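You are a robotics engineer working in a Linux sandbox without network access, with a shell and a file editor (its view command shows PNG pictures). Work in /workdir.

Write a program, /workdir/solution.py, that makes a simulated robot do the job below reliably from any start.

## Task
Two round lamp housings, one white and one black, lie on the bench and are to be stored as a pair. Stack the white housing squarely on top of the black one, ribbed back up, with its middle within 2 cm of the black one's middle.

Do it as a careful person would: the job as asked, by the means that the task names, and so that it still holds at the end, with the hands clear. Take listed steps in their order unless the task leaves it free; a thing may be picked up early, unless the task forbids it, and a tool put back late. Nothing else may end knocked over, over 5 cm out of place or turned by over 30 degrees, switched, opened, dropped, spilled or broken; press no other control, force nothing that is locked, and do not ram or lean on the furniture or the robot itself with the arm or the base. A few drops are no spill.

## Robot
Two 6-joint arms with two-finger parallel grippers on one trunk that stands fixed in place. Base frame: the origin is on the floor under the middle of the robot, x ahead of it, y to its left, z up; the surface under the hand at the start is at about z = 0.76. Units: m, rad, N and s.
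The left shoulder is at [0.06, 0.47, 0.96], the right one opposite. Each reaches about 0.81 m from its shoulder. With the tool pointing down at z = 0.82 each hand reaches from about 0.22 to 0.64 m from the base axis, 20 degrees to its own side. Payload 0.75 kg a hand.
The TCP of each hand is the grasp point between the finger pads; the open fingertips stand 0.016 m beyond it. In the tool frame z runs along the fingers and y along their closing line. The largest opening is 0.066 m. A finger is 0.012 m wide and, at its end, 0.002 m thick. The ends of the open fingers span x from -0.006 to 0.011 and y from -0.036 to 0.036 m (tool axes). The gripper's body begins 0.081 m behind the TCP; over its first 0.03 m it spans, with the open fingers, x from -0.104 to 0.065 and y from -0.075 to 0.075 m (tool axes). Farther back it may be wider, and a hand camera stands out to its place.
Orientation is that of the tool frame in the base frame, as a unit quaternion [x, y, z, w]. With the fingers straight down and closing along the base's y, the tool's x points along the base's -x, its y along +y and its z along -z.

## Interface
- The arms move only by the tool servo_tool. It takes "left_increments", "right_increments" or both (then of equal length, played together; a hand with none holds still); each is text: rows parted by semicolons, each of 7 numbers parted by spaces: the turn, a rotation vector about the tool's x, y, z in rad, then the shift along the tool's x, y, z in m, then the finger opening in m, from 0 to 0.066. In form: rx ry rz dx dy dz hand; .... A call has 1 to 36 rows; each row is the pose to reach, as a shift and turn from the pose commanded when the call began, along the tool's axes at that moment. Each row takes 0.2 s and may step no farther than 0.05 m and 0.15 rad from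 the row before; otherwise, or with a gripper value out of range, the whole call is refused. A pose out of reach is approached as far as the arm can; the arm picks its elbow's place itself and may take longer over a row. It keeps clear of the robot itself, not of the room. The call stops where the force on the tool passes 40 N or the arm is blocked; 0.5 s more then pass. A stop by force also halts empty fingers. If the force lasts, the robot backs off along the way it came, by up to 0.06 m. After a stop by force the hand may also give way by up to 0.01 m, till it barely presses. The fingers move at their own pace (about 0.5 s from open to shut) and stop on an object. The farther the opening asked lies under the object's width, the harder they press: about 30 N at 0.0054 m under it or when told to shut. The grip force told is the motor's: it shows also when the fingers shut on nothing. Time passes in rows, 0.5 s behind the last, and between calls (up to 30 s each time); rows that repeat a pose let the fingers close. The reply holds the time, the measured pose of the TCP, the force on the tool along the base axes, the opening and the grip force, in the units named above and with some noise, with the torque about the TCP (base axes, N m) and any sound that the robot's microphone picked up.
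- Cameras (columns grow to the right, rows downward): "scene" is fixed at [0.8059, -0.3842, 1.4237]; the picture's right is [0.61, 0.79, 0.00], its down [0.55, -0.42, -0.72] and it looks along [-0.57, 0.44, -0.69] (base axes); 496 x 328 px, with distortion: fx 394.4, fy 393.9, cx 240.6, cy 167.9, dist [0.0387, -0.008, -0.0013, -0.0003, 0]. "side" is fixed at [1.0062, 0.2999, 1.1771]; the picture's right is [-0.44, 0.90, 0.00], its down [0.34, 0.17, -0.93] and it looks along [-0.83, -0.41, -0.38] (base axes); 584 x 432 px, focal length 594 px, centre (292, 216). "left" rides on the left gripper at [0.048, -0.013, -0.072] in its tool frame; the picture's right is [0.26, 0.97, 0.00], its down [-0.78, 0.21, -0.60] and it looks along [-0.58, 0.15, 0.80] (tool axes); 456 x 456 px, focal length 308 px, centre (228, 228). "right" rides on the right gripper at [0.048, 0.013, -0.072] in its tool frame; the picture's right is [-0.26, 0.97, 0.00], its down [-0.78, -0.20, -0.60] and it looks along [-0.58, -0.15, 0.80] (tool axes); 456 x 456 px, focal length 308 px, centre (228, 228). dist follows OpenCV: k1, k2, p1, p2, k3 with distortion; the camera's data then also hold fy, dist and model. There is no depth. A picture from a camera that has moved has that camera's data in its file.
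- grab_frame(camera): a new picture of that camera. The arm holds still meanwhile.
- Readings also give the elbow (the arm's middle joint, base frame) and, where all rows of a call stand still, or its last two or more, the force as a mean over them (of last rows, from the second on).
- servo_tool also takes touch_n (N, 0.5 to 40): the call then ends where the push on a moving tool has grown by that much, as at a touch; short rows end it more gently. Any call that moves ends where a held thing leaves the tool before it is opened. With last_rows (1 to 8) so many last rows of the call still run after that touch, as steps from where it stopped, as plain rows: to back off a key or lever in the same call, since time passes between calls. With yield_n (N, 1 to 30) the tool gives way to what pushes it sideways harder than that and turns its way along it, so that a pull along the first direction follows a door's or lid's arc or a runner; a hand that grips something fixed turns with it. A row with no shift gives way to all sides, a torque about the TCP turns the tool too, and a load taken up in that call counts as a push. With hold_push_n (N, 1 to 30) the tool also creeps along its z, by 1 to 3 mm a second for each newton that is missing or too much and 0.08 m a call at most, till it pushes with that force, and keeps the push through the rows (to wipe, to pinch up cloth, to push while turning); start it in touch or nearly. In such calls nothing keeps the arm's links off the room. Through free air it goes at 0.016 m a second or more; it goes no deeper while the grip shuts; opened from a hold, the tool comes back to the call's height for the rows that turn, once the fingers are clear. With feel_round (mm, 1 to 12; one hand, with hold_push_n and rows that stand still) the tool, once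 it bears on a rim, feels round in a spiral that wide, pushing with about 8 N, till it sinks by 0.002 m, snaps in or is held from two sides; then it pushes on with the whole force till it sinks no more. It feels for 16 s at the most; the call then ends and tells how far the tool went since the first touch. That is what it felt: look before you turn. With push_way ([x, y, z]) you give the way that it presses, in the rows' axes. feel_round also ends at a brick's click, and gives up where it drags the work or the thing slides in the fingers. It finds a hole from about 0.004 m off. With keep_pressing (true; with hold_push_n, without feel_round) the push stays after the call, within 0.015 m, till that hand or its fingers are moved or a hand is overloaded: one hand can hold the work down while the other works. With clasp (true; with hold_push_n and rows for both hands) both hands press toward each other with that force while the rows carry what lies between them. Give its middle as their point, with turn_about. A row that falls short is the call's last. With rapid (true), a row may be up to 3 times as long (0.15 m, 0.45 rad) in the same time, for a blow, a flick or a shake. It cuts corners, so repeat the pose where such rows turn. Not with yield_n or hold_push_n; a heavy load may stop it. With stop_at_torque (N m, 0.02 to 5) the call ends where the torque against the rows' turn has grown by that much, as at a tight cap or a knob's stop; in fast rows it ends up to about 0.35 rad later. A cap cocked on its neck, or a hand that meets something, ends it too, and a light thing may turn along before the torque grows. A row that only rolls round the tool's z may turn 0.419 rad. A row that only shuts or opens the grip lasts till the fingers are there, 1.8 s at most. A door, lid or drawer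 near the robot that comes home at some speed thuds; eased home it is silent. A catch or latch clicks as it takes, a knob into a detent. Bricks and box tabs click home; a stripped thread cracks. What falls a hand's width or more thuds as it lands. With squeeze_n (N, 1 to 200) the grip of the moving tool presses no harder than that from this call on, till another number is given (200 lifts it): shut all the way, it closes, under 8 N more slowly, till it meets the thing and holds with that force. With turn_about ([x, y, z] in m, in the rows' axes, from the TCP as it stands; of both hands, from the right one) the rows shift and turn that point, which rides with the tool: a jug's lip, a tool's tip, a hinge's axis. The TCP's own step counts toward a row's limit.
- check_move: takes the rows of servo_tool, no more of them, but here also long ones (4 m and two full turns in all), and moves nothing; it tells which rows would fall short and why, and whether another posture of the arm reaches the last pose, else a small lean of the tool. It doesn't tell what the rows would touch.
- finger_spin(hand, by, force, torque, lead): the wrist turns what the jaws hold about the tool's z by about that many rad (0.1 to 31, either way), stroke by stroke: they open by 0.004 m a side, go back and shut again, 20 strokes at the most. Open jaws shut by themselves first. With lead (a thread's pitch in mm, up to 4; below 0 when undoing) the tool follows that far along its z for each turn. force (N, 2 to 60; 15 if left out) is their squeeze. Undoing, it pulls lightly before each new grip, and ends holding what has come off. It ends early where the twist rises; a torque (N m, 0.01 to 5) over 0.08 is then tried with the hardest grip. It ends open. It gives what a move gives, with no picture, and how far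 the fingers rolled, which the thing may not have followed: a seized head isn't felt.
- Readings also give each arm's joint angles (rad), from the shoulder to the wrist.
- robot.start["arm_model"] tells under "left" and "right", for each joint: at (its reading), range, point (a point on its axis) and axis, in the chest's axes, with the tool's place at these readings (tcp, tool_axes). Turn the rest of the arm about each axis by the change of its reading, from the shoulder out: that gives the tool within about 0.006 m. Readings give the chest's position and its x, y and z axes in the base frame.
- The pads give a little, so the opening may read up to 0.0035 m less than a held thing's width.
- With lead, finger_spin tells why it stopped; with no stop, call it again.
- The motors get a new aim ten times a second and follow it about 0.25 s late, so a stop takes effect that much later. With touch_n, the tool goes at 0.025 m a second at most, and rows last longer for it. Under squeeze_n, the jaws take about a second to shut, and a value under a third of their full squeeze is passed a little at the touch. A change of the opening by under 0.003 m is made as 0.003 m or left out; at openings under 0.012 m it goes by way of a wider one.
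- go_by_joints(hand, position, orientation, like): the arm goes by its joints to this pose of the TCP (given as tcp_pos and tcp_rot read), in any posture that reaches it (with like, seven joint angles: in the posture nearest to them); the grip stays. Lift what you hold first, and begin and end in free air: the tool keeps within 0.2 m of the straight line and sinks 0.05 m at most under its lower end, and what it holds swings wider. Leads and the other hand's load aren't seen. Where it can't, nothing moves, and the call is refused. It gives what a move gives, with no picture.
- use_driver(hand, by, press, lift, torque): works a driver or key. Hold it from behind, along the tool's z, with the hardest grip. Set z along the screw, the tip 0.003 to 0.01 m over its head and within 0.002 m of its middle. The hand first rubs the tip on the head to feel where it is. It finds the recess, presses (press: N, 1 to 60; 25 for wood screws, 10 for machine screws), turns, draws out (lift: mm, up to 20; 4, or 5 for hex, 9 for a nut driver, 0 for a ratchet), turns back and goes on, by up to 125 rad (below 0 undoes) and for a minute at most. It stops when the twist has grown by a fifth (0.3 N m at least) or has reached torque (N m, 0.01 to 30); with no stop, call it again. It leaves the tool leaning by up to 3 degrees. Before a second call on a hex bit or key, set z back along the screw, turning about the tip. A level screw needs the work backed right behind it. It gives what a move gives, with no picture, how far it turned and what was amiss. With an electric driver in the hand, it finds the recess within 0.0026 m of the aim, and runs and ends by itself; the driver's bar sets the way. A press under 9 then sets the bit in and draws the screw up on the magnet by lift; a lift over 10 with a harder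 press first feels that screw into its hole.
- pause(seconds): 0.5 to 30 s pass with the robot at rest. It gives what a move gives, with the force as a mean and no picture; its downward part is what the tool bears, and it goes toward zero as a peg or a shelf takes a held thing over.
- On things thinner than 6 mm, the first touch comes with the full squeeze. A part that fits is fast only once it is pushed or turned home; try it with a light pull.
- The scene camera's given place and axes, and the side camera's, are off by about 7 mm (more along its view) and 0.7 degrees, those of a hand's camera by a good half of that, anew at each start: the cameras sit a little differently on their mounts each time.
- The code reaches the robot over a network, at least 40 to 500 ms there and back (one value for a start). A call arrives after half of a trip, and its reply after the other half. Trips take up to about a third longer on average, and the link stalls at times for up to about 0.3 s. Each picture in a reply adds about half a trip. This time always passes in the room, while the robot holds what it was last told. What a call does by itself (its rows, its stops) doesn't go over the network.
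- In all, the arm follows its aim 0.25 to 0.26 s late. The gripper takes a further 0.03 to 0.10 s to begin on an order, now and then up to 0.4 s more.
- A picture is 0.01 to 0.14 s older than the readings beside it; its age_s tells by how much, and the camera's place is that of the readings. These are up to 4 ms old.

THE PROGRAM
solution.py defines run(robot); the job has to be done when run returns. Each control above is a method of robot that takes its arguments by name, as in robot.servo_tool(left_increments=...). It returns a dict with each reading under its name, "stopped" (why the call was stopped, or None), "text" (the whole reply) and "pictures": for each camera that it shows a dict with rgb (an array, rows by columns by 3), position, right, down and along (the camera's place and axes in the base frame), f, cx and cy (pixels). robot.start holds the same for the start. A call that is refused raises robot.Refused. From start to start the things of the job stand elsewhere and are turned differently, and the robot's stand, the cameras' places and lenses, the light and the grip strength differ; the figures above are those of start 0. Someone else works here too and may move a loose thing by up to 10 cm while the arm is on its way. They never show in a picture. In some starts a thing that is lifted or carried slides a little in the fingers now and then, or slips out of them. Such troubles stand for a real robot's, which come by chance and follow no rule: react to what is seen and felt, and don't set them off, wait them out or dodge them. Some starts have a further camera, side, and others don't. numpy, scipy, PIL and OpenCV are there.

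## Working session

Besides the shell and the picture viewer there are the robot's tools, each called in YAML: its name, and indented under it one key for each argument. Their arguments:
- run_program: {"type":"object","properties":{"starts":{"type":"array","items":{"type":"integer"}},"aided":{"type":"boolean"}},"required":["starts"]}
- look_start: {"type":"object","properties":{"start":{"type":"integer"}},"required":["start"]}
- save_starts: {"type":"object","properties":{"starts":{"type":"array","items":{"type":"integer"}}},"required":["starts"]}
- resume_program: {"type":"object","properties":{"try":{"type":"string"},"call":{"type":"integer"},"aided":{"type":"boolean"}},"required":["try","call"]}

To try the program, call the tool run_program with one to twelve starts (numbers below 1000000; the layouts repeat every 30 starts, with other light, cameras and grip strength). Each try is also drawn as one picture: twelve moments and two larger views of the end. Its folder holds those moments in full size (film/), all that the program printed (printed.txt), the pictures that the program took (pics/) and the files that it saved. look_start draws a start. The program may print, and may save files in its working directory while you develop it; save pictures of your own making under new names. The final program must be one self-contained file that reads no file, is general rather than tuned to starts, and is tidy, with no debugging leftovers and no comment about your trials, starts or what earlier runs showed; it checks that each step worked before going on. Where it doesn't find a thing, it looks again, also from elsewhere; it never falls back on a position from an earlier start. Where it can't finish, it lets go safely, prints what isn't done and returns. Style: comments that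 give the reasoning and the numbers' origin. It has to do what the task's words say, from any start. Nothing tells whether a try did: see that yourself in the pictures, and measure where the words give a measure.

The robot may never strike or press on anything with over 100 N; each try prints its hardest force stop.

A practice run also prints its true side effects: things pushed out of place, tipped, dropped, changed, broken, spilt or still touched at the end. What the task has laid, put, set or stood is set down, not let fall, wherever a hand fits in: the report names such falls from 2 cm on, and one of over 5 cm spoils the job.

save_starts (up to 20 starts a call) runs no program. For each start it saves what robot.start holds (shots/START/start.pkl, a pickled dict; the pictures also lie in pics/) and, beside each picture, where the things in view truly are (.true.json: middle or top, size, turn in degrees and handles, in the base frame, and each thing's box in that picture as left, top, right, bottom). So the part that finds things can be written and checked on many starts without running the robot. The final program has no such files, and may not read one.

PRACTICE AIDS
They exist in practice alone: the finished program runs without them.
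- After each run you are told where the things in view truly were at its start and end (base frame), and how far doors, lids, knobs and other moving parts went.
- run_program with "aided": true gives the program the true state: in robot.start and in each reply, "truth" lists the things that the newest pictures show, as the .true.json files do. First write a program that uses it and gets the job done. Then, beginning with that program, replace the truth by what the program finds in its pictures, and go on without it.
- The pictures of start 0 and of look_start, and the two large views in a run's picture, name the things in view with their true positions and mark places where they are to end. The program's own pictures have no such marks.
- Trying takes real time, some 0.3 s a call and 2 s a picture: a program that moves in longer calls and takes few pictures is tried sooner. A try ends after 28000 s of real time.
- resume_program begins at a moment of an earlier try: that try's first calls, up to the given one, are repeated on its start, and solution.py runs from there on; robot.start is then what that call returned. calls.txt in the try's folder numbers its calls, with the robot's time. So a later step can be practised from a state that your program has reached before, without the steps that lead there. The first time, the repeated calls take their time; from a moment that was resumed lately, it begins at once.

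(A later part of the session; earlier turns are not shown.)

View /workdir/runs/042_start2047/film.png

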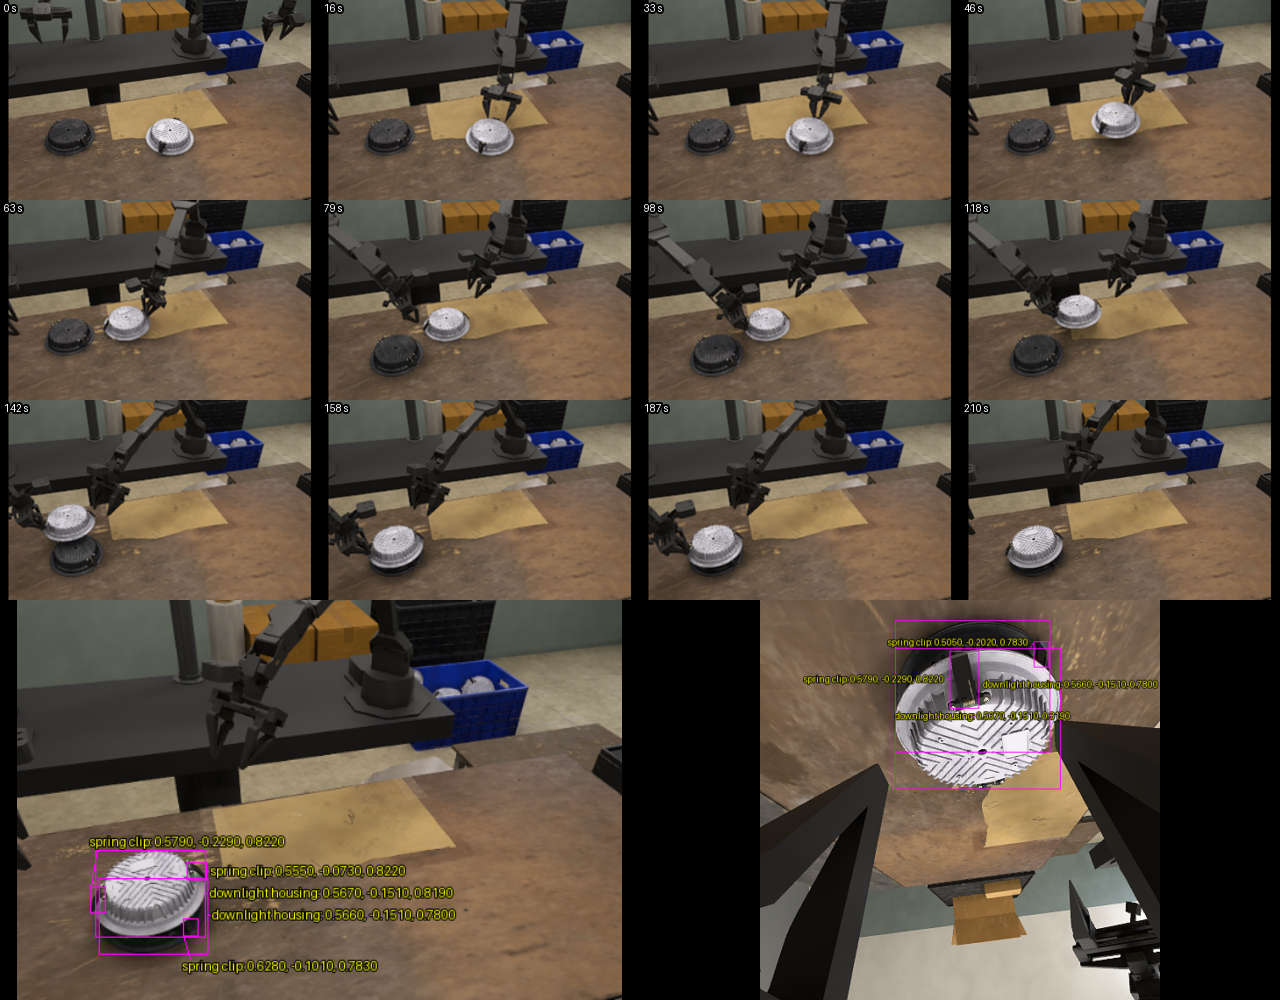

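View /workdir/runs/042_start2048/film.png

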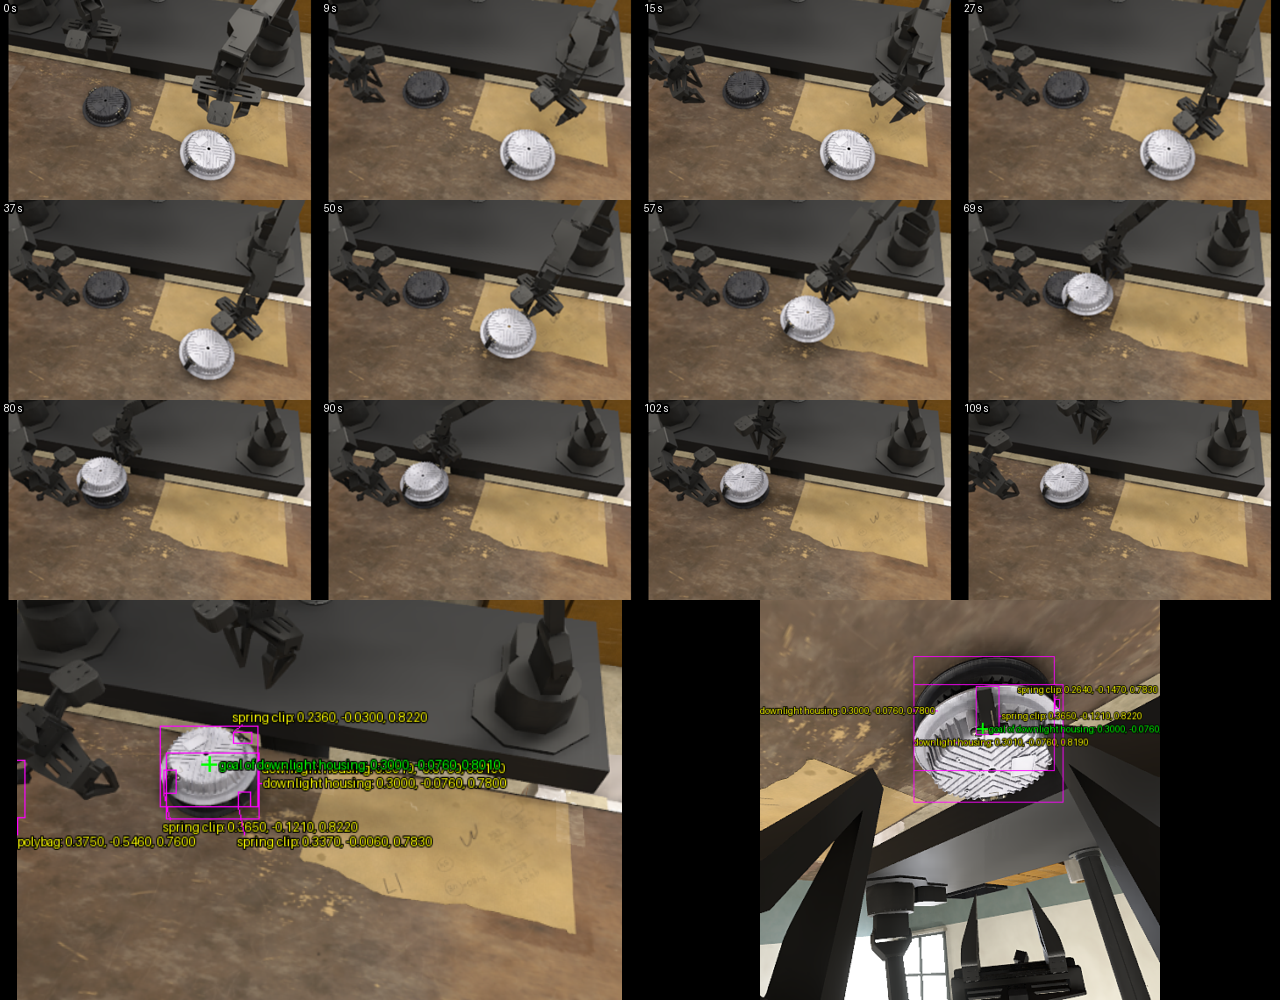

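View /workdir/runs/042_start2046/film.png

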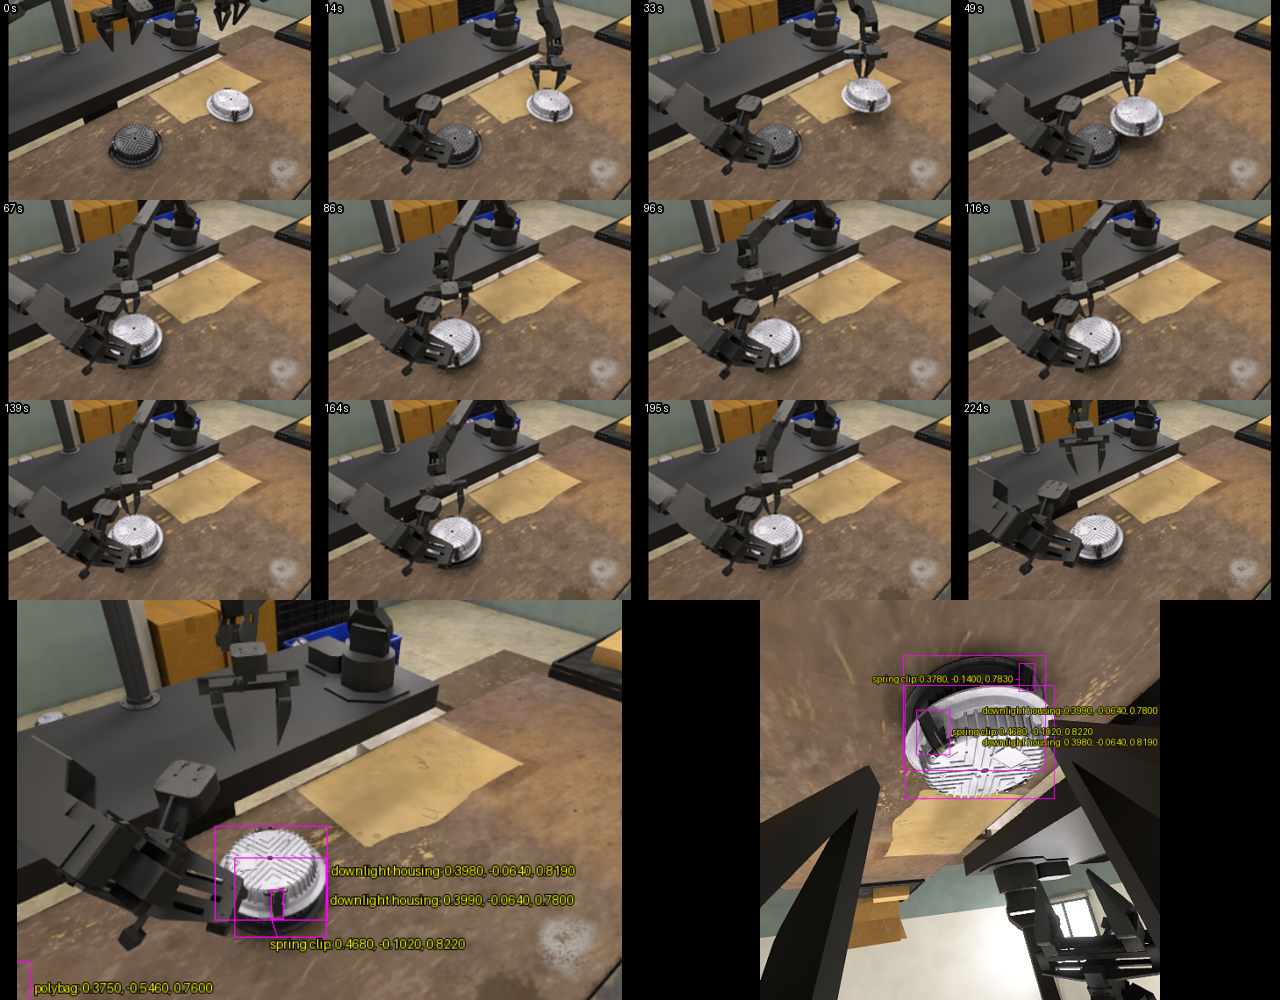

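run_program:
  starts: [2051,2052,2053,2054,2055,2056,2058,2059,2060]

```text
start 2051: the program ran to its end; ended at 196 s after 140 calls; force stops 0; side effects: none; picture: runs/043_start2051/film.png
truly, at the start (base frame, m): downlight housing middle [0.518, 0.172, 0.781], turned 140.0 degrees; downlight housing middle [0.458, -0.191, 0.78], turned -145.0 degrees; spring clip middle [0.393, -0.237, 0.783], turned to -0.0 degrees (shut 0.0, open 145.0); spring clip middle [0.523, -0.145, 0.783], turned to -0.0 degrees (shut 0.0, open 145.0); spring clip middle [0.579, 0.121, 0.783], turned to -0.0 degrees (shut 0.0, open 145.0); spring clip middle [0.458, 0.223, 0.785], turned to -0.0 degrees (shut 0.0, open 145.0)
truly, at the end (base frame, m): downlight housing middle [0.458, -0.192, 0.819], turned 101.0 degrees; downlight housing middle [0.458, -0.191, 0.78], turned -145.0 degrees; spring clip middle [0.473, -0.269, 0.822], turned to -0.0 degrees (shut 0.0, open 145.0); spring clip middle [0.443, -0.114, 0.822], turned to -0.0 degrees (shut 0.0, open 145.0); spring clip middle [0.393, -0.237, 0.783], turned to -0.0 degrees (shut 0.0, open 145.0); spring clip middle [0.523, -0.145, 0.783], turned to -0.0 degrees (shut 0.0, open 145.0); polybag middle [0.425, -0.696, 0.76]
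truly, parts that move: spring clip turns from 0 (shut) to 145 (open) degrees: -0 at the start, -0 to -0 on the way, -0 at the end; spring clip turns from 0 (shut) to 145 (open) degrees: -0 at the start, -0 to -0 on the way, -0 at the end; spring clip turns from 0 (shut) to 145 (open) degrees: -0 at the start, -0 to -0 on the way, -0 at the end; spring clip turns from 0 (shut) to 145 (open) degrees: -0 at the start, -0 to -0 on the way, -0 at the end; spring clip turns from 0 (shut) to 145 (open) degrees: -0 at the start, -0 to -0 on the way, -0 at the end; spring clip turns from 0 (shut) to 145 (open) degrees: -0 at the start, -0 to -0 on the way, -0 at the end; spring clip turns from 0 (shut) to 145 (open) degrees: 1.2 at the start, 1.2 to 1.2 on the way, 1.2 at the end; spring clip turns from 0 (shut) to 145 (open) degrees: -0 at the start, -0 to -0 on the way, -0 at the end
The left hand carries the white housing beside the black one.
The right hand carries the white housing onto the black one.
Looking again, as a move did not run to its end: stopped in row 5 (right hand): the held thing left the tool; the commanded pose is now the measured one.
The right hand carries the white housing onto the black one.
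Done: the white housing lies on the black one, 1 mm off its middle and 1 degrees off level.

start 2052: the program ran to its end; ended at 145 s after 95 calls; force stops 0; side effects: none; picture: runs/043_start2052/film.png
truly, at the start (base frame, m): downlight housing middle [0.518, 0.172, 0.781], turned 140.0 degrees; downlight housing middle [0.451, -0.13, 0.78], turned -77.0 degrees; spring clip middle [0.458, 0.223, 0.785], turned to -0.0 degrees (shut 0.0, open 145.0); spring clip middle [0.579, 0.121, 0.783], turned to -0.0 degrees (shut 0.0, open 145.0); spring clip middle [0.433, -0.053, 0.783], turned to -0.0 degrees (shut 0.0, open 145.0); spring clip middle [0.469, -0.207, 0.783], turned to -0.0 degrees (shut 0.0, open 145.0)
truly, at the end (base frame, m): downlight housing middle [0.452, -0.13, 0.819], turned 118.0 degrees; downlight housing middle [0.451, -0.131, 0.78], turned -77.0 degrees; spring clip middle [0.415, -0.06, 0.821], turned to -0.0 degrees (shut 0.0, open 145.0); spring clip middle [0.489, -0.2, 0.823], turned to -0.0 degrees (shut 0.0, open 145.0); spring clip middle [0.433, -0.054, 0.783], turned to -0.0 degrees (shut 0.0, open 145.0); spring clip middle [0.469, -0.208, 0.783], turned to -0.0 degrees (shut 0.0, open 145.0)
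truly, parts that move: spring clip turns from 0 (shut) to 145 (open) degrees: -0 at the start, -0 to -0 on the way, -0 at the end; spring clip turns from 0 (shut) to 145 (open) degrees: -0 at the start, -0 to -0 on the way, -0 at the end; spring clip turns from 0 (shut) to 145 (open) degrees: -0 at the start, -0 to -0 on the way, -0 at the end; spring clip turns from 0 (shut) to 145 (open) degrees: -0 at the start, -0 to -0 on the way, -0 at the end; spring clip turns from 0 (shut) to 145 (open) degrees: -0 at the start, -0 to -0 on the way, -0 at the end; spring clip turns from 0 (shut) to 145 (open) degrees: 0.6 at the start, 0.6 to 0.6 on the way, 0.6 at the end; spring clip turns from 0 (shut) to 145 (open) degrees: -0 at the start, -0 to -0 on the way, -0 at the end; spring clip turns from 0 (shut) to 145 (open) degrees: -0 at the start, -0 to -0 on the way, -0 at the end
The left hand carries the white housing onto the black one.
Looking again, as a move did not run to its end: stopped in row 8 (left hand): the held thing left the tool; the commanded pose is now the measured one.
The left hand carries the white housing onto the black one.
Done: the white housing lies on the black one, 1 mm off its middle and 1 degrees off level.

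start 2053: the program ran to its end; ended at 113 s after 73 calls; force stops 0; side effects: none; picture: runs/043_start2053/film.png
truly, at the start (base frame, m): downlight housing middle [0.568, 0.222, 0.781], turned 140.0 degrees; downlight housing middle [0.446, -0.106, 0.78], turned 98.0 degrees; spring clip middle [0.435, -0.028, 0.783], turned to -0.0 degrees (shut 0.0, open 145.0); spring clip middle [0.508, 0.273, 0.785], turned to -0.0 degrees (shut 0.0, open 145.0); spring clip middle [0.457, -0.184, 0.783], turned to -0.0 degrees (shut 0.0, open 145.0); spring clip middle [0.629, 0.171, 0.783], turned to -0.0 degrees (shut 0.0, open 145.0)
truly, at the end (base frame, m): downlight housing middle [0.446, -0.106, 0.819], turned 139.0 degrees; downlight housing middle [0.446, -0.106, 0.78], turned 98.0 degrees; spring clip middle [0.386, -0.054, 0.822], turned to -0.0 degrees (shut 0.0, open 145.0); spring clip middle [0.506, -0.158, 0.822], turned to -0.0 degrees (shut 0.0, open 145.0); spring clip middle [0.435, -0.028, 0.783], turned to -0.0 degrees (shut 0.0, open 145.0); spring clip middle [0.457, -0.184, 0.783], turned to -0.0 degrees (shut 0.0, open 145.0); polybag middle [0.475, -0.646, 0.76]
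truly, parts that move: spring clip turns from 0 (shut) to 145 (open) degrees: -0 at the start, -0 to -0 on the way, -0 at the end; spring clip turns from 0 (shut) to 145 (open) degrees: -0 at the start, -0 to -0 on the way, -0 at the end; spring clip turns from 0 (shut) to 145 (open) degrees: -0 at the start, -0 to -0 on the way, -0 at the end; spring clip turns from 0 (shut) to 145 (open) degrees: -0 at the start, -0 to -0 on the way, -0 at the end; spring clip turns from 0 (shut) to 145 (open) degrees: -0 at the start, -0 to -0 on the way, -0 at the end; spring clip turns from 0 (shut) to 145 (open) degrees: -0 at the start, -0 to -0 on the way, -0 at the end; spring clip turns from 0 (shut) to 145 (open) degrees: 0.5 at the start, 0.5 to 0.5 on the way, 0.5 at the end; spring clip turns from 0 (shut) to 145 (open) degrees: -0 at the start, -0 to -0 on the way, -0 at the end
The left hand carries the white housing onto the black one.
Done: the white housing lies on the black one, 0 mm off its middle and 0 degrees off level.

start 2054: the program ran to its end; ended at 87 s after 66 calls; force stops 0; side effects: none; picture: runs/043_start2054/film.png
truly, at the start (base frame, m): downlight housing middle [0.468, 0.172, 0.781], turned 140.0 degrees; downlight housing middle [0.314, -0.169, 0.78], turned -92.0 degrees; spring clip middle [0.408, 0.223, 0.785], turned to -0.0 degrees (shut 0.0, open 145.0); spring clip middle [0.316, -0.09, 0.783], turned to -0.0 degrees (shut 0.0, open 145.0); spring clip middle [0.529, 0.121, 0.783], turned to -0.0 degrees (shut 0.0, open 145.0); spring clip middle [0.311, -0.248, 0.783], turned to -0.0 degrees (shut 0.0, open 145.0)
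truly, at the end (base frame, m): downlight housing middle [0.314, -0.169, 0.819], turned 131.0 degrees; downlight housing middle [0.314, -0.169, 0.78], turned -92.0 degrees; spring clip middle [0.261, -0.109, 0.822], turned to -0.0 degrees (shut 0.0, open 145.0); spring clip middle [0.366, -0.228, 0.823], turned to -0.0 degrees (shut 0.0, open 145.0); spring clip middle [0.316, -0.09, 0.783], turned to -0.0 degrees (shut 0.0, open 145.0); spring clip middle [0.311, -0.248, 0.783], turned to -0.0 degrees (shut 0.0, open 145.0); polybag middle [0.375, -0.696, 0.76]
truly, parts that move: spring clip turns from 0 (shut) to 145 (open) degrees: -0 at the start, -0 to -0 on the way, -0 at the end; spring clip turns from 0 (shut) to 145 (open) degrees: -0 at the start, -0 to -0 on the way, -0 at the end; spring clip turns from 0 (shut) to 145 (open) degrees: -0 at the start, -0 to -0 on the way, -0 at the end; spring clip turns from 0 (shut) to 145 (open) degrees: -0 at the start, -0 to -0 on the way, -0 at the end; spring clip turns from 0 (shut) to 145 (open) degrees: -0 at the start, -0 to -0 on the way, -0 at the end; spring clip turns from 0 (shut) to 145 (open) degrees: -0 at the start, -0 to -0 on the way, -0 at the end; spring clip turns from 0 (shut) to 145 (open) degrees: 1.2 at the start, 1.2 to 1.2 on the way, 1.2 at the end; spring clip turns from 0 (shut) to 145 (open) degrees: -0 at the start, -0 to -0 on the way, -0 at the end
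The left hand carries the white housing onto the black one.
Done: the white housing lies on the black one, 1 mm off its middle and 0 degrees off level.

start 2055: the program ran to its end; ended at 146 s after 87 calls; force stops 0; side effects: none; picture: runs/043_start2055/film.png
truly, at the start (base frame, m): downlight housing middle [0.518, 0.172, 0.781], turned 140.0 degrees; downlight housing middle [0.367, -0.169, 0.78], turned 89.0 degrees; spring clip middle [0.365, -0.248, 0.783], turned to -0.0 degrees (shut 0.0, open 145.0); spring clip middle [0.369, -0.09, 0.783], turned to -0.0 degrees (shut 0.0, open 145.0); spring clip middle [0.579, 0.121, 0.783], turned to -0.0 degrees (shut 0.0, open 145.0)
truly, at the end (base frame, m): downlight housing middle [0.367, -0.169, 0.819], turned 119.0 degrees; downlight housing middle [0.367, -0.169, 0.78], turned 89.0 degrees; spring clip middle [0.329, -0.1, 0.822], turned to -0.0 degrees (shut 0.0, open 145.0); spring clip middle [0.405, -0.239, 0.822], turned to -0.0 degrees (shut 0.0, open 145.0); spring clip middle [0.369, -0.09, 0.783], turned to -0.0 degrees (shut 0.0, open 145.0); spring clip middle [0.365, -0.248, 0.783], turned to -0.0 degrees (shut 0.0, open 145.0); polybag middle [0.425, -0.696, 0.76]
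truly, parts that move: spring clip turns from 0 (shut) to 145 (open) degrees: -0 at the start, -0 to -0 on the way, -0 at the end; spring clip turns from 0 (shut) to 145 (open) degrees: -0 at the start, -0 to -0 on the way, -0 at the end; spring clip turns from 0 (shut) to 145 (open) degrees: -0 at the start, -0 to -0 on the way, -0 at the end; spring clip turns from 0 (shut) to 145 (open) degrees: -0 at the start, -0 to -0 on the way, -0 at the end; spring clip turns from 0 (shut) to 145 (open) degrees: -0 at the start, -0 to -0 on the way, -0 at the end; spring clip turns from 0 (shut) to 145 (open) degrees: 1.4 at the start, 1.4 to 1.4 on the way, 1.4 at the end; spring clip turns from 0 (shut) to 145 (open) degrees: -0 at the start, -0 to -0 on the way, -0 at the end; spring clip turns from 0 (shut) to 145 (open) degrees: 0.1 at the start, 0.1 to 0.1 on the way, 0.1 at the end
The left hand carries the white housing onto the black one.
Done: the white housing lies on the black one, 0 mm off its middle and 1 degrees off level.

start 2056: the program ran to its end; ended at 113 s after 79 calls; force stops 0; side effects: none; picture: runs/043_start2056/film.png
truly, at the start (base frame, m): downlight housing middle [0.468, 0.422, 0.781], turned 140.0 degrees; downlight housing middle [0.364, -0.166, 0.78], turned -145.0 degrees; spring clip middle [0.429, -0.12, 0.783], turned to -0.0 degrees (shut 0.0, open 145.0); spring clip middle [0.299, -0.212, 0.783], turned to -0.0 degrees (shut 0.0, open 145.0); spring clip middle [0.408, 0.473, 0.785], turned to -0.0 degrees (shut 0.0, open 145.0); spring clip middle [0.529, 0.371, 0.783], turned to -0.0 degrees (shut 0.0, open 145.0)
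truly, at the end (base frame, m): downlight housing middle [0.363, -0.165, 0.819], turned 83.0 degrees; downlight housing middle [0.364, -0.166, 0.78], turned -145.0 degrees; spring clip middle [0.373, -0.086, 0.822], turned to -0.0 degrees (shut 0.0, open 145.0); spring clip middle [0.353, -0.244, 0.822], turned to -0.0 degrees (shut 0.0, open 145.0); spring clip middle [0.429, -0.12, 0.783], turned to -0.0 degrees (shut 0.0, open 145.0); polybag middle [0.375, -0.446, 0.76]; spring clip middle [0.299, -0.212, 0.783], turned to -0.0 degrees (shut 0.0, open 145.0); check scale middle [0.335, -0.7, 0.769], turned -90.0 degrees; count key middle [0.576, -0.645, 0.818], slid to -0.0 (shut 0.0, open 0.007); polybag middle [0.68, -0.426, 0.76]
truly, parts that move: spring clip turns from 0 (shut) to 145 (open) degrees: -0 at the start, -0 to -0 on the way, -0 at the end; spring clip turns from 0 (shut) to 145 (open) degrees: -0 at the start, -0 to -0 on the way, -0 at the end; spring clip turns from 0 (shut) to 145 (open) degrees: -0 at the start, -0 to -0 on the way, -0 at the end; spring clip turns from 0 (shut) to 145 (open) degrees: -0 at the start, -0 to -0 on the way, -0 at the end; count key slides from 0 (shut) to 7 (open) mm: -0 at the start, -0 to -0 on the way, -0 at the end; spring clip turns from 0 (shut) to 145 (open) degrees: -0 at the start, -0 to -0 on the way, -0 at the end; spring clip turns from 0 (shut) to 145 (open) degrees: -0 at the start, -0 to -0 on the way, -0 at the end; spring clip turns from 0 (shut) to 145 (open) degrees: 0.2 at the start, 0.2 to 0.2 on the way, 0.2 at the end
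The left hand carries the white housing onto the black one.
Done: the white housing lies on the black one, 1 mm off its middle and 1 degrees off level.

start 2058: the program ran to its end; ended at 158 s after 89 calls; force stops 0; side effects: none; picture: runs/043_start2058/film.png
truly, at the start (base frame, m): downlight housing middle [0.468, 0.322, 0.781], turned 140.0 degrees; downlight housing middle [0.404, -0.082, 0.78], turned 14.0 degrees; spring clip middle [0.327, -0.101, 0.783], turned to -0.0 degrees (shut 0.0, open 145.0); spring clip middle [0.481, -0.063, 0.783], turned to -0.0 degrees (shut 0.0, open 145.0); spring clip middle [0.408, 0.373, 0.785], turned to -0.0 degrees (shut 0.0, open 145.0); spring clip middle [0.529, 0.271, 0.783], turned to -0.0 degrees (shut 0.0, open 145.0)
truly, at the end (base frame, m): downlight housing middle [0.404, -0.082, 0.819], turned 136.0 degrees; downlight housing middle [0.404, -0.082, 0.78], turned 14.0 degrees; spring clip middle [0.347, -0.027, 0.822], turned to -0.0 degrees (shut 0.0, open 145.0); spring clip middle [0.461, -0.137, 0.822], turned to -0.0 degrees (shut 0.0, open 145.0); spring clip middle [0.327, -0.101, 0.783], turned to -0.0 degrees (shut 0.0, open 145.0); spring clip middle [0.481, -0.063, 0.783], turned to -0.0 degrees (shut 0.0, open 145.0); polybag middle [0.375, -0.546, 0.76]; polybag middle [0.68, -0.526, 0.76]
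truly, parts that move: spring clip turns from 0 (shut) to 145 (open) degrees: -0 at the start, -0 to -0 on the way, -0 at the end; spring clip turns from 0 (shut) to 145 (open) degrees: -0 at the start, -0 to -0 on the way, -0 at the end; spring clip turns from 0 (shut) to 145 (open) degrees: -0 at the start, -0 to -0 on the way, -0 at the end; spring clip turns from 0 (shut) to 145 (open) degrees: -0 at the start, -0 to -0 on the way, -0 at the end; spring clip turns from 0 (shut) to 145 (open) degrees: 0.5 at the start, 0.5 to 0.5 on the way, 0.5 at the end; spring clip turns from 0 (shut) to 145 (open) degrees: -0 at the start, -0 to -0 on the way, -0 at the end; spring clip turns from 0 (shut) to 145 (open) degrees: -0 at the start, -0 to -0 on the way, -0 at the end; spring clip turns from 0 (shut) to 145 (open) degrees: -0 at the start, -0 to -0 on the way, -0 at the end
The left hand carries the white housing onto the black one.
Done: the white housing lies on the black one, 1 mm off its middle and 1 degrees off level.

start 2059: the program ran to its end; ended at 170 s after 107 calls; force stops 0; side effects: none; picture: runs/043_start2059/film.png
truly, at the start (base frame, m): downlight housing middle [0.468, 0.222, 0.781], turned 140.0 degrees; downlight housing middle [0.412, -0.098, 0.78], turned -176.0 degrees; spring clip middle [0.408, 0.273, 0.785], turned to -0.0 degrees (shut 0.0, open 145.0); spring clip middle [0.333, -0.103, 0.783], turned to -0.0 degrees (shut 0.0, open 145.0); spring clip middle [0.529, 0.171, 0.783], turned to -0.0 degrees (shut 0.0, open 145.0); spring clip middle [0.491, -0.093, 0.783], turned to -0.0 degrees (shut 0.0, open 145.0)
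truly, at the end (base frame, m): downlight housing middle [0.412, -0.098, 0.819], turned 137.0 degrees; downlight housing middle [0.412, -0.098, 0.78], turned -176.0 degrees; spring clip middle [0.354, -0.044, 0.822], turned to -0.0 degrees (shut 0.0, open 145.0); spring clip middle [0.469, -0.152, 0.822], turned to -0.0 degrees (shut 0.0, open 145.0); spring clip middle [0.333, -0.103, 0.783], turned to -0.0 degrees (shut 0.0, open 145.0); spring clip middle [0.491, -0.093, 0.783], turned to -0.0 degrees (shut 0.0, open 145.0)
truly, parts that move: spring clip turns from 0 (shut) to 145 (open) degrees: -0 at the start, -0 to -0 on the way, -0 at the end; spring clip turns from 0 (shut) to 145 (open) degrees: -0 at the start, -0 to -0 on the way, -0 at the end; spring clip turns from 0 (shut) to 145 (open) degrees: -0 at the start, -0 to -0 on the way, -0 at the end; spring clip turns from 0 (shut) to 145 (open) degrees: -0 at the start, -0 to -0 on the way, -0 at the end; spring clip turns from 0 (shut) to 145 (open) degrees: -0 at the start, -0 to -0 on the way, -0 at the end; spring clip turns from 0 (shut) to 145 (open) degrees: -0 at the start, -0 to -0 on the way, -0 at the end; spring clip turns from 0 (shut) to 145 (open) degrees: -0 at the start, -0 to -0 on the way, -0 at the end; spring clip turns from 0 (shut) to 145 (open) degrees: -0 at the start, -0 to -0 on the way, -0 at the end
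The left hand carries the white housing onto the black one.
Looking again, as a move did not run to its end: stopped in row 10 (left hand): the held thing left the tool; the commanded pose is now the measured one.
The left hand carries the white housing onto the black one.
Done: the white housing lies on the black one, 1 mm off its middle and 0 degrees off level.

start 2060: the program ran to its end; ended at 216 s after 132 calls; force stops 0; side effects: none; picture: runs/043_start2060/film.png
truly, at the start (base frame, m): downlight housing middle [0.568, 0.222, 0.781], turned 140.0 degrees; downlight housing middle [0.437, -0.167, 0.78], turned 120.0 degrees; spring clip middle [0.508, 0.273, 0.785], turned to -0.0 degrees (shut 0.0, open 145.0); spring clip middle [0.398, -0.098, 0.783], turned to -0.0 degrees (shut 0.0, open 145.0); spring clip middle [0.629, 0.171, 0.783], turned to -0.0 degrees (shut 0.0, open 145.0); spring clip middle [0.476, -0.236, 0.783], turned to -0.0 degrees (shut 0.0, open 145.0)
truly, at the end (base frame, m): downlight housing middle [0.437, -0.166, 0.819], turned 101.0 degrees; downlight housing middle [0.437, -0.167, 0.78], turned 120.0 degrees; spring clip middle [0.453, -0.244, 0.822], turned to -0.0 degrees (shut 0.0, open 145.0); spring clip middle [0.421, -0.089, 0.822], turned to -0.0 degrees (shut 0.0, open 145.0); spring clip middle [0.476, -0.236, 0.783], turned to -0.0 degrees (shut 0.0, open 145.0); spring clip middle [0.398, -0.098, 0.783], turned to -0.0 degrees (shut 0.0, open 145.0); polybag middle [0.475, -0.646, 0.76]
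truly, parts that move: spring clip turns from 0 (shut) to 145 (open) degrees: -0 at the start, -0 to -0 on the way, -0 at the end; spring clip turns from 0 (shut) to 145 (open) degrees: -0 at the start, -0 to -0 on the way, -0 at the end; spring clip turns from 0 (shut) to 145 (open) degrees: -0 at the start, -0 to -0 on the way, -0 at the end; spring clip turns from 0 (shut) to 145 (open) degrees: -0 at the start, -0 to -0 on the way, -0 at the end; spring clip turns from 0 (shut) to 145 (open) degrees: -0 at the start, -0 to -0 on the way, -0 at the end; spring clip turns from 0 (shut) to 145 (open) degrees: -0 at the start, -0 to -0 on the way, -0 at the end; spring clip turns from 0 (shut) to 145 (open) degrees: 0.6 at the start, 0.6 to 0.6 on the way, 0.6 at the end; spring clip turns from 0 (shut) to 145 (open) degrees: -0 at the start, -0 to -0 on the way, -0 at the end
The left hand carries the white housing beside the black one.
The right hand carries the white housing onto the black one.
Done: the white housing lies on the black one, 1 mm off its middle and 0 degrees off level.
```

```bash
cd /workdir && sed -n 56,74p runs/040_start4/trace.txt | cut -c1-230; echo; grep -n -B14 "Looking again, as a move" runs/040_start23/trace.txt | cut -c1-230; for r in 041_start2027 043_start2051 043_start2052 043_start2059; do echo $r; grep -v "grab_frame$" runs/$r/calls.txt | grep -v "servo_tool$" | grep -v "pause$" | head -5; done
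```

```text
  .10 t=15.4 l [0.4551 0.2278 0.8014] w0.0660 g0 F[ 3 -1  1] [0.518, 0.172, 0.781] y140.0 t1 [0.465, -0.178, 0.78] y-47.0 t0 d[ 53 350   1]  
  .11 t=17.2 l [0.4532 0.2273 0.7989] w0.0660 g0 F[-2  1  0] [0.518, 0.172, 0.781] y140.0 t1 [0.465, -0.178, 0.78] y-47.0 t0 d[ 53 350   1]  
  .12 t=19.3 l [0.4527 0.2262 0.7992] w0.0220 g0 F[ 4 -3  0] [0.518, 0.172, 0.781] y140.0 t1 [0.465, -0.178, 0.78] y-47.0 t0 d[ 53 350   1]  
  .13 t=21.1 l [0.4554 0.2271 0.7953] w0.0220 g0 F[-7  6 -2] [0.518, 0.172, 0.781] y140.0 t1 [0.465, -0.178, 0.78] y-47.0 t0 d[ 53 350   1]  
  .14 t=22.9 l [0.4593 0.2241 0.7974] w0.0220 g0 F[-1  2 -1] [0.519, 0.171, 0.781] y140.0 t1 [0.465, -0.178, 0.78] y-47.0 t0 d[ 54 349   1]  
  .15 t=24.6 l [0.4593 0.2237 0.7975] w0.0125 g29 F[-3  2  0] [0.519, 0.17, 0.781] y141.0 t1 [0.465, -0.178, 0.78] y-47.0 t0 d[ 54 348   1]  
  fit left#16 white [0.5247 0.1765 0.7703] lean [-3.8 -0.3] yaw 144 38/46 dbt 1
  fit left#16 white [0.5248 0.1765 0.7702] lean [-3.9 -0.2] yaw 144 37/47 dbt 1
  fit left#16 white [0.5248 0.1765 0.7703] lean [-3.9 -0.3] yaw 144 38/47 dbt 1
  fit left#16 white [0.5248 0.1765 0.7701] lean [-3.9 -0.3] yaw 143 37/48 dbt 1
  .17 t=27.2 l [0.457  0.2238 0.8027] w0.0125 g29 F[-2  1 -6] [0.517, 0.17, 0.785] y141.0 t1 [0.465, -0.178, 0.78] y-47.0 t0 d[ 52 348   5]  
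  toward off [-2.9 -0.  -7.6] lean [0.1 0.7] L[-12  30]
  .18 t=28.9 l [0.4577 0.2244 0.8067] w0.0125 g29 F[-6  3 -5] [0.518, 0.171, 0.789] y141.0 t1 [0.465, -0.178, 0.78] y-47.0 t0 d[ 53 349   9]  
  toward off [-2.1  0.7 -3.7] lean [0.4 0.4] L[-12  32]
  .19 t=30.7 l [0.4594 0.2236 0.8098] w0.0125 g29 F[-4  1 -2] [0.519, 0.17, 0.789] y141.0 t4 [0.465, -0.178, 0.78] y-47.0 t0 d[ 54 348   9]  
  toward off [-0.  -0.3  0.3] lean [ 0.1 -0.1] L[-12  30]
  .20 t=33.1 l [0.4586 0.2236 0.846 ] w0.0000 g22 F[-5  3 -2] [0.518, 0.17, 0.781] y141.0 t1 [0.465, -0.178, 0.78] y-47.0 t0 d[ 53 348   1] stopped in row 7 (left hand): the held thing left the tool; the commanded pose is now the 
Looking again, as a move did not run to its end: stopped in row 7 (left hand): the held thing left the tool; the commanded pose is now the measured one.
  .21 t=35.1 l [0.4586 0.2235 0.846 ] w0.0660 g0 F[-5  1 -2] [0.518, 0.17, 0.781] y141.0 t1 [0.465, -0.178, 0.78] y-47.0 t0 d[ 53 348   1]  

352-  .113 t=195.1 r [ 0.4589 -0.1471  0.8446] w0.0221 g0 F[2 2 1] [0.461, -0.066, 0.806] y89.0 t18 [0.469, -0.138, 0.78] y-67.0 t0 d[-8 72 26]  
353-  .114 t=196.9 r [ 0.459  -0.1454  0.8388] w0.0221 g0 F[-5 -4 -2] [0.461, -0.066, 0.806] y89.0 t18 [0.469, -0.138, 0.78] y-67.0 t0 d[-8 72 26]  
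354-  .115 t=198.6 r [ 0.4589 -0.1425  0.8403] w0.0221 g0 F[-5 -3 -2] [0.461, -0.066, 0.806] y89.0 t18 [0.469, -0.138, 0.78] y-67.0 t0 d[-8 72 26]  
355-  .116 t=200.4 r [ 0.4598 -0.1416  0.8409] w0.0221 g0 F[-6 -6 -2] [0.461, -0.066, 0.806] y89.0 t18 [0.469, -0.138, 0.78] y-67.0 t0 d[-8 72 26]  
356-  .117 t=202.1 r [ 0.4598 -0.1415  0.841 ] w0.0128 g23 F[1 0 0] [0.461, -0.065, 0.806] y89.0 t18 [0.469, -0.138, 0.78] y-67.0 t0 d[-8 73 26]  
357-  fit right#118 white [ 0.4632 -0.0712  0.7902] lean [-15.6  -0.5] yaw -91 49/49 dbt 1
358-  fit right#118 white [ 0.4632 -0.0712  0.7902] lean [-15.6  -0.5] yaw -91 49/49 dbt 1
359-  fit right#118 white [ 0.4632 -0.0712  0.7902] lean [-15.6  -0.5] yaw -91 48/48 dbt 1
360-  fit right#118 white [ 0.4632 -0.0712  0.7902] lean [-15.6  -0.4] yaw -92 49/49 dbt 1
361-  .119 t=204.6 r [ 0.4579 -0.1426  0.8446] w0.0128 g23 F[-7 -5 -7] [0.459, -0.067, 0.809] y89.0 t18 [0.469, -0.138, 0.78] y-67.0 t0 d[-10  71  29]  
362-  toward off [-2.2 -1.5 -8.9] lean [-18.   -1.1] L[-31  12]
363-  .120 t=206.6 r [ 0.4593 -0.1413  0.8502] w0.0128 g23 F[ 4  2 -4] [0.46, -0.065, 0.815] y89.0 t18 [0.469, -0.138, 0.78] y-67.0 t0 d[-9 73 35]  
364-  toward off [-0.7  0.1 -2.9] lean [-17.7  -1.5] L[-31  15]
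365-  .121 t=210.3 r [ 0.4615 -0.1497  0.8611] w0.0000 g17 F[2 0 1] [0.458, -0.069, 0.806] y91.0 t18 [0.469, -0.138, 0.78] y-67.0 t0 d[-11  69  26] stopped in row 13 (right hand): the held thing left the tool; the commanded pose i
366:Looking again, as a move did not run to its end: stopped in row 13 (right hand): the held thing left the tool; the commanded pose is now the measured one.
041_start2027
043_start2051
043_start2052
043_start2059
```

View /workdir/runs/043_start2052/film.png

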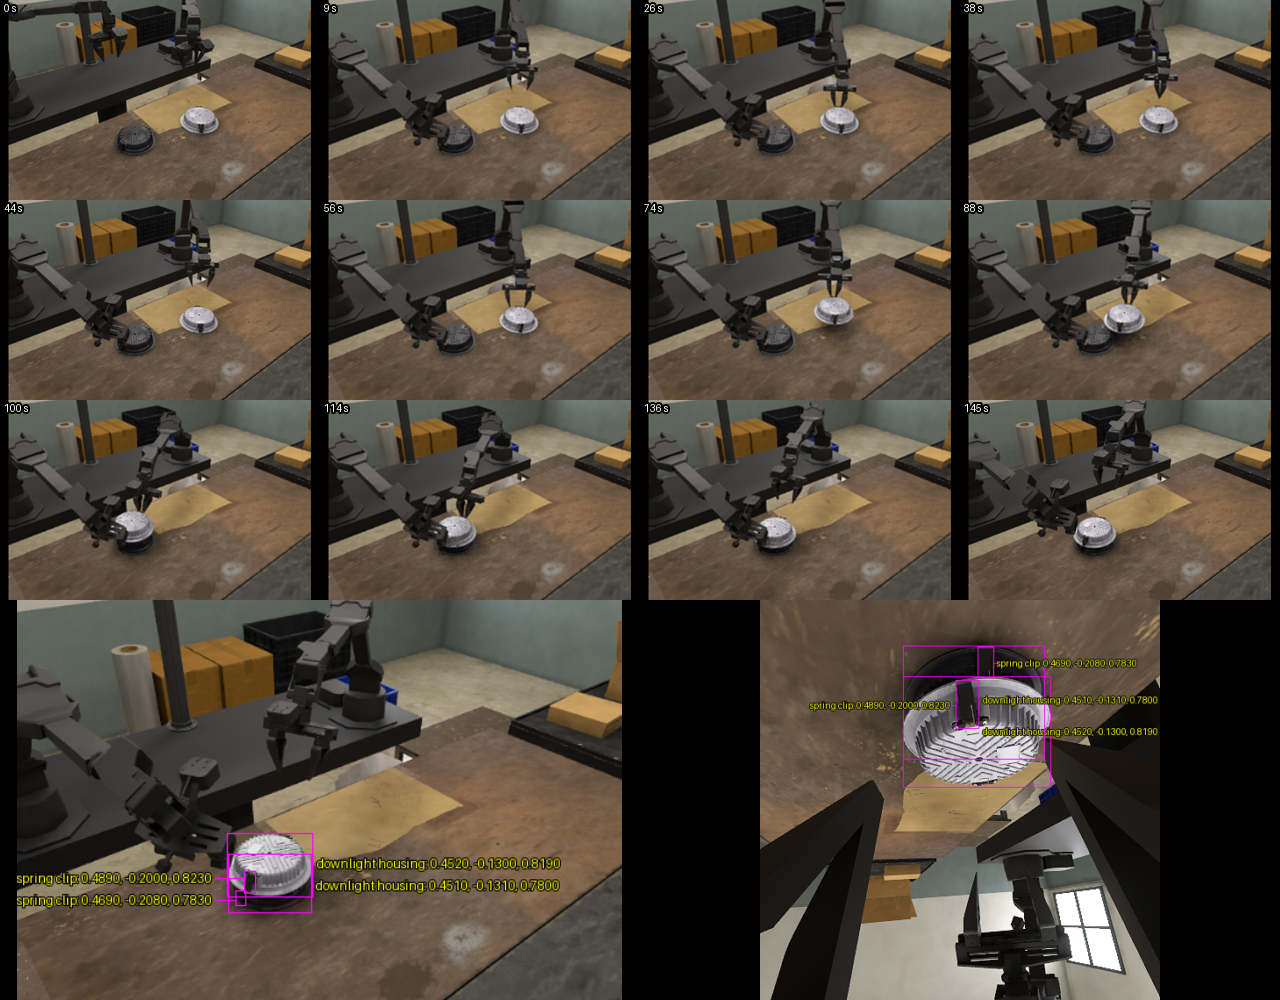

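```bash
cd /workdir && for r in 041_start2027 043_start2051 043_start2052 043_start2059; do echo $r; ls runs/$r/pics | grep png | tr '\n' ' ' | sed 's/.png//g' | cut -c1-900; echo; done
```

```text
041_start2027
000_left 000_right 000_scene 000_side 001_left 002_right 003_scene 004_side 008_left 010_left 011_right 020_left 028_left 029_right 030_scene 031_side 034_left 037_left 038_right 050_left 055_left 059_left 061_left 064_left 066_left 070_left 072_left 075_left 077_left 080_left 082_left 085_left 090_left 092_left 094_left 096_right 098_left 105_left 106_right 113_left 114_right 121_left 122_right 139_left 140_right 147_left 148_right 153_left 154_right 155_scene 156_side 

043_start2051
000_left 000_right 000_scene 000_side 001_left 002_right 003_scene 004_side 008_left 010_left 011_right 020_left 028_left 030_left 035_left 039_left 041_left 043_left 046_left 047_right 054_left 055_right 057_scene 058_side 061_right 063_right 064_left 082_right 091_left 092_right 093_scene 094_side 096_right 099_right 100_left 108_right 114_right 118_right 120_right 122_right 125_right 128_left 129_right 131_right 140_left 141_right 156_left 157_right 161_left 162_right 163_scene 164_side 

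043_start2052
000_left 000_right 000_scene 000_side 001_left 002_right 003_scene 004_side 008_left 010_left 011_right 023_left 032_left 033_right 035_scene 036_side 038_left 041_left 042_right 052_left 057_left 061_left 063_left 066_left 068_left 071_left 073_left 076_left 078_left 081_left 082_right 084_left 093_left 094_right 105_left 106_right 111_left 112_right 113_scene 114_side 

043_start2059
000_left 000_right 000_scene 000_side 001_left 002_right 003_scene 004_side 007_left 009_left 010_right 022_left 030_left 031_right 032_scene 033_side 035_left 038_left 039_right 047_left 052_left 054_left 057_left 059_left 062_left 064_left 067_left 069_left 072_left 074_left 077_left 078_right 081_left 089_left 090_right 096_left 097_right 103_left 104_right 113_left 114_right 118_left 119_right 124_left 125_right 126_scene 127_side 
```

```bash
cd /workdir && python3 - <<'E'
from PIL import Image, ImageDraw
P=[('041_start2027','020_left','050_left'),('043_start2051','082_right','108_right'),('043_start2052','023_left','052_left'),('043_start2059','022_left','047_left')]
m=Image.new('RGB',(4*330,2*330))
for i,(r,a,b) in enumerate(P):
    for j,n in enumerate((a,b)):
        im=Image.open(f'runs/{r}/pics/{n}.png').convert('RGB').crop((108,110,348,350)).resize((330,330),Image.LANCZOS)
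        im=im.point(lambda v:int(255*(v/255)**0.6))
        ImageDraw.Draw(im).text((4,4),r[-4:]+(' slipped',' held')[j],fill=(255,0,0))
        m.paste(im,(330*i,330*j))
m.save('dev/m.png')
E
```

```text
(no output)
```

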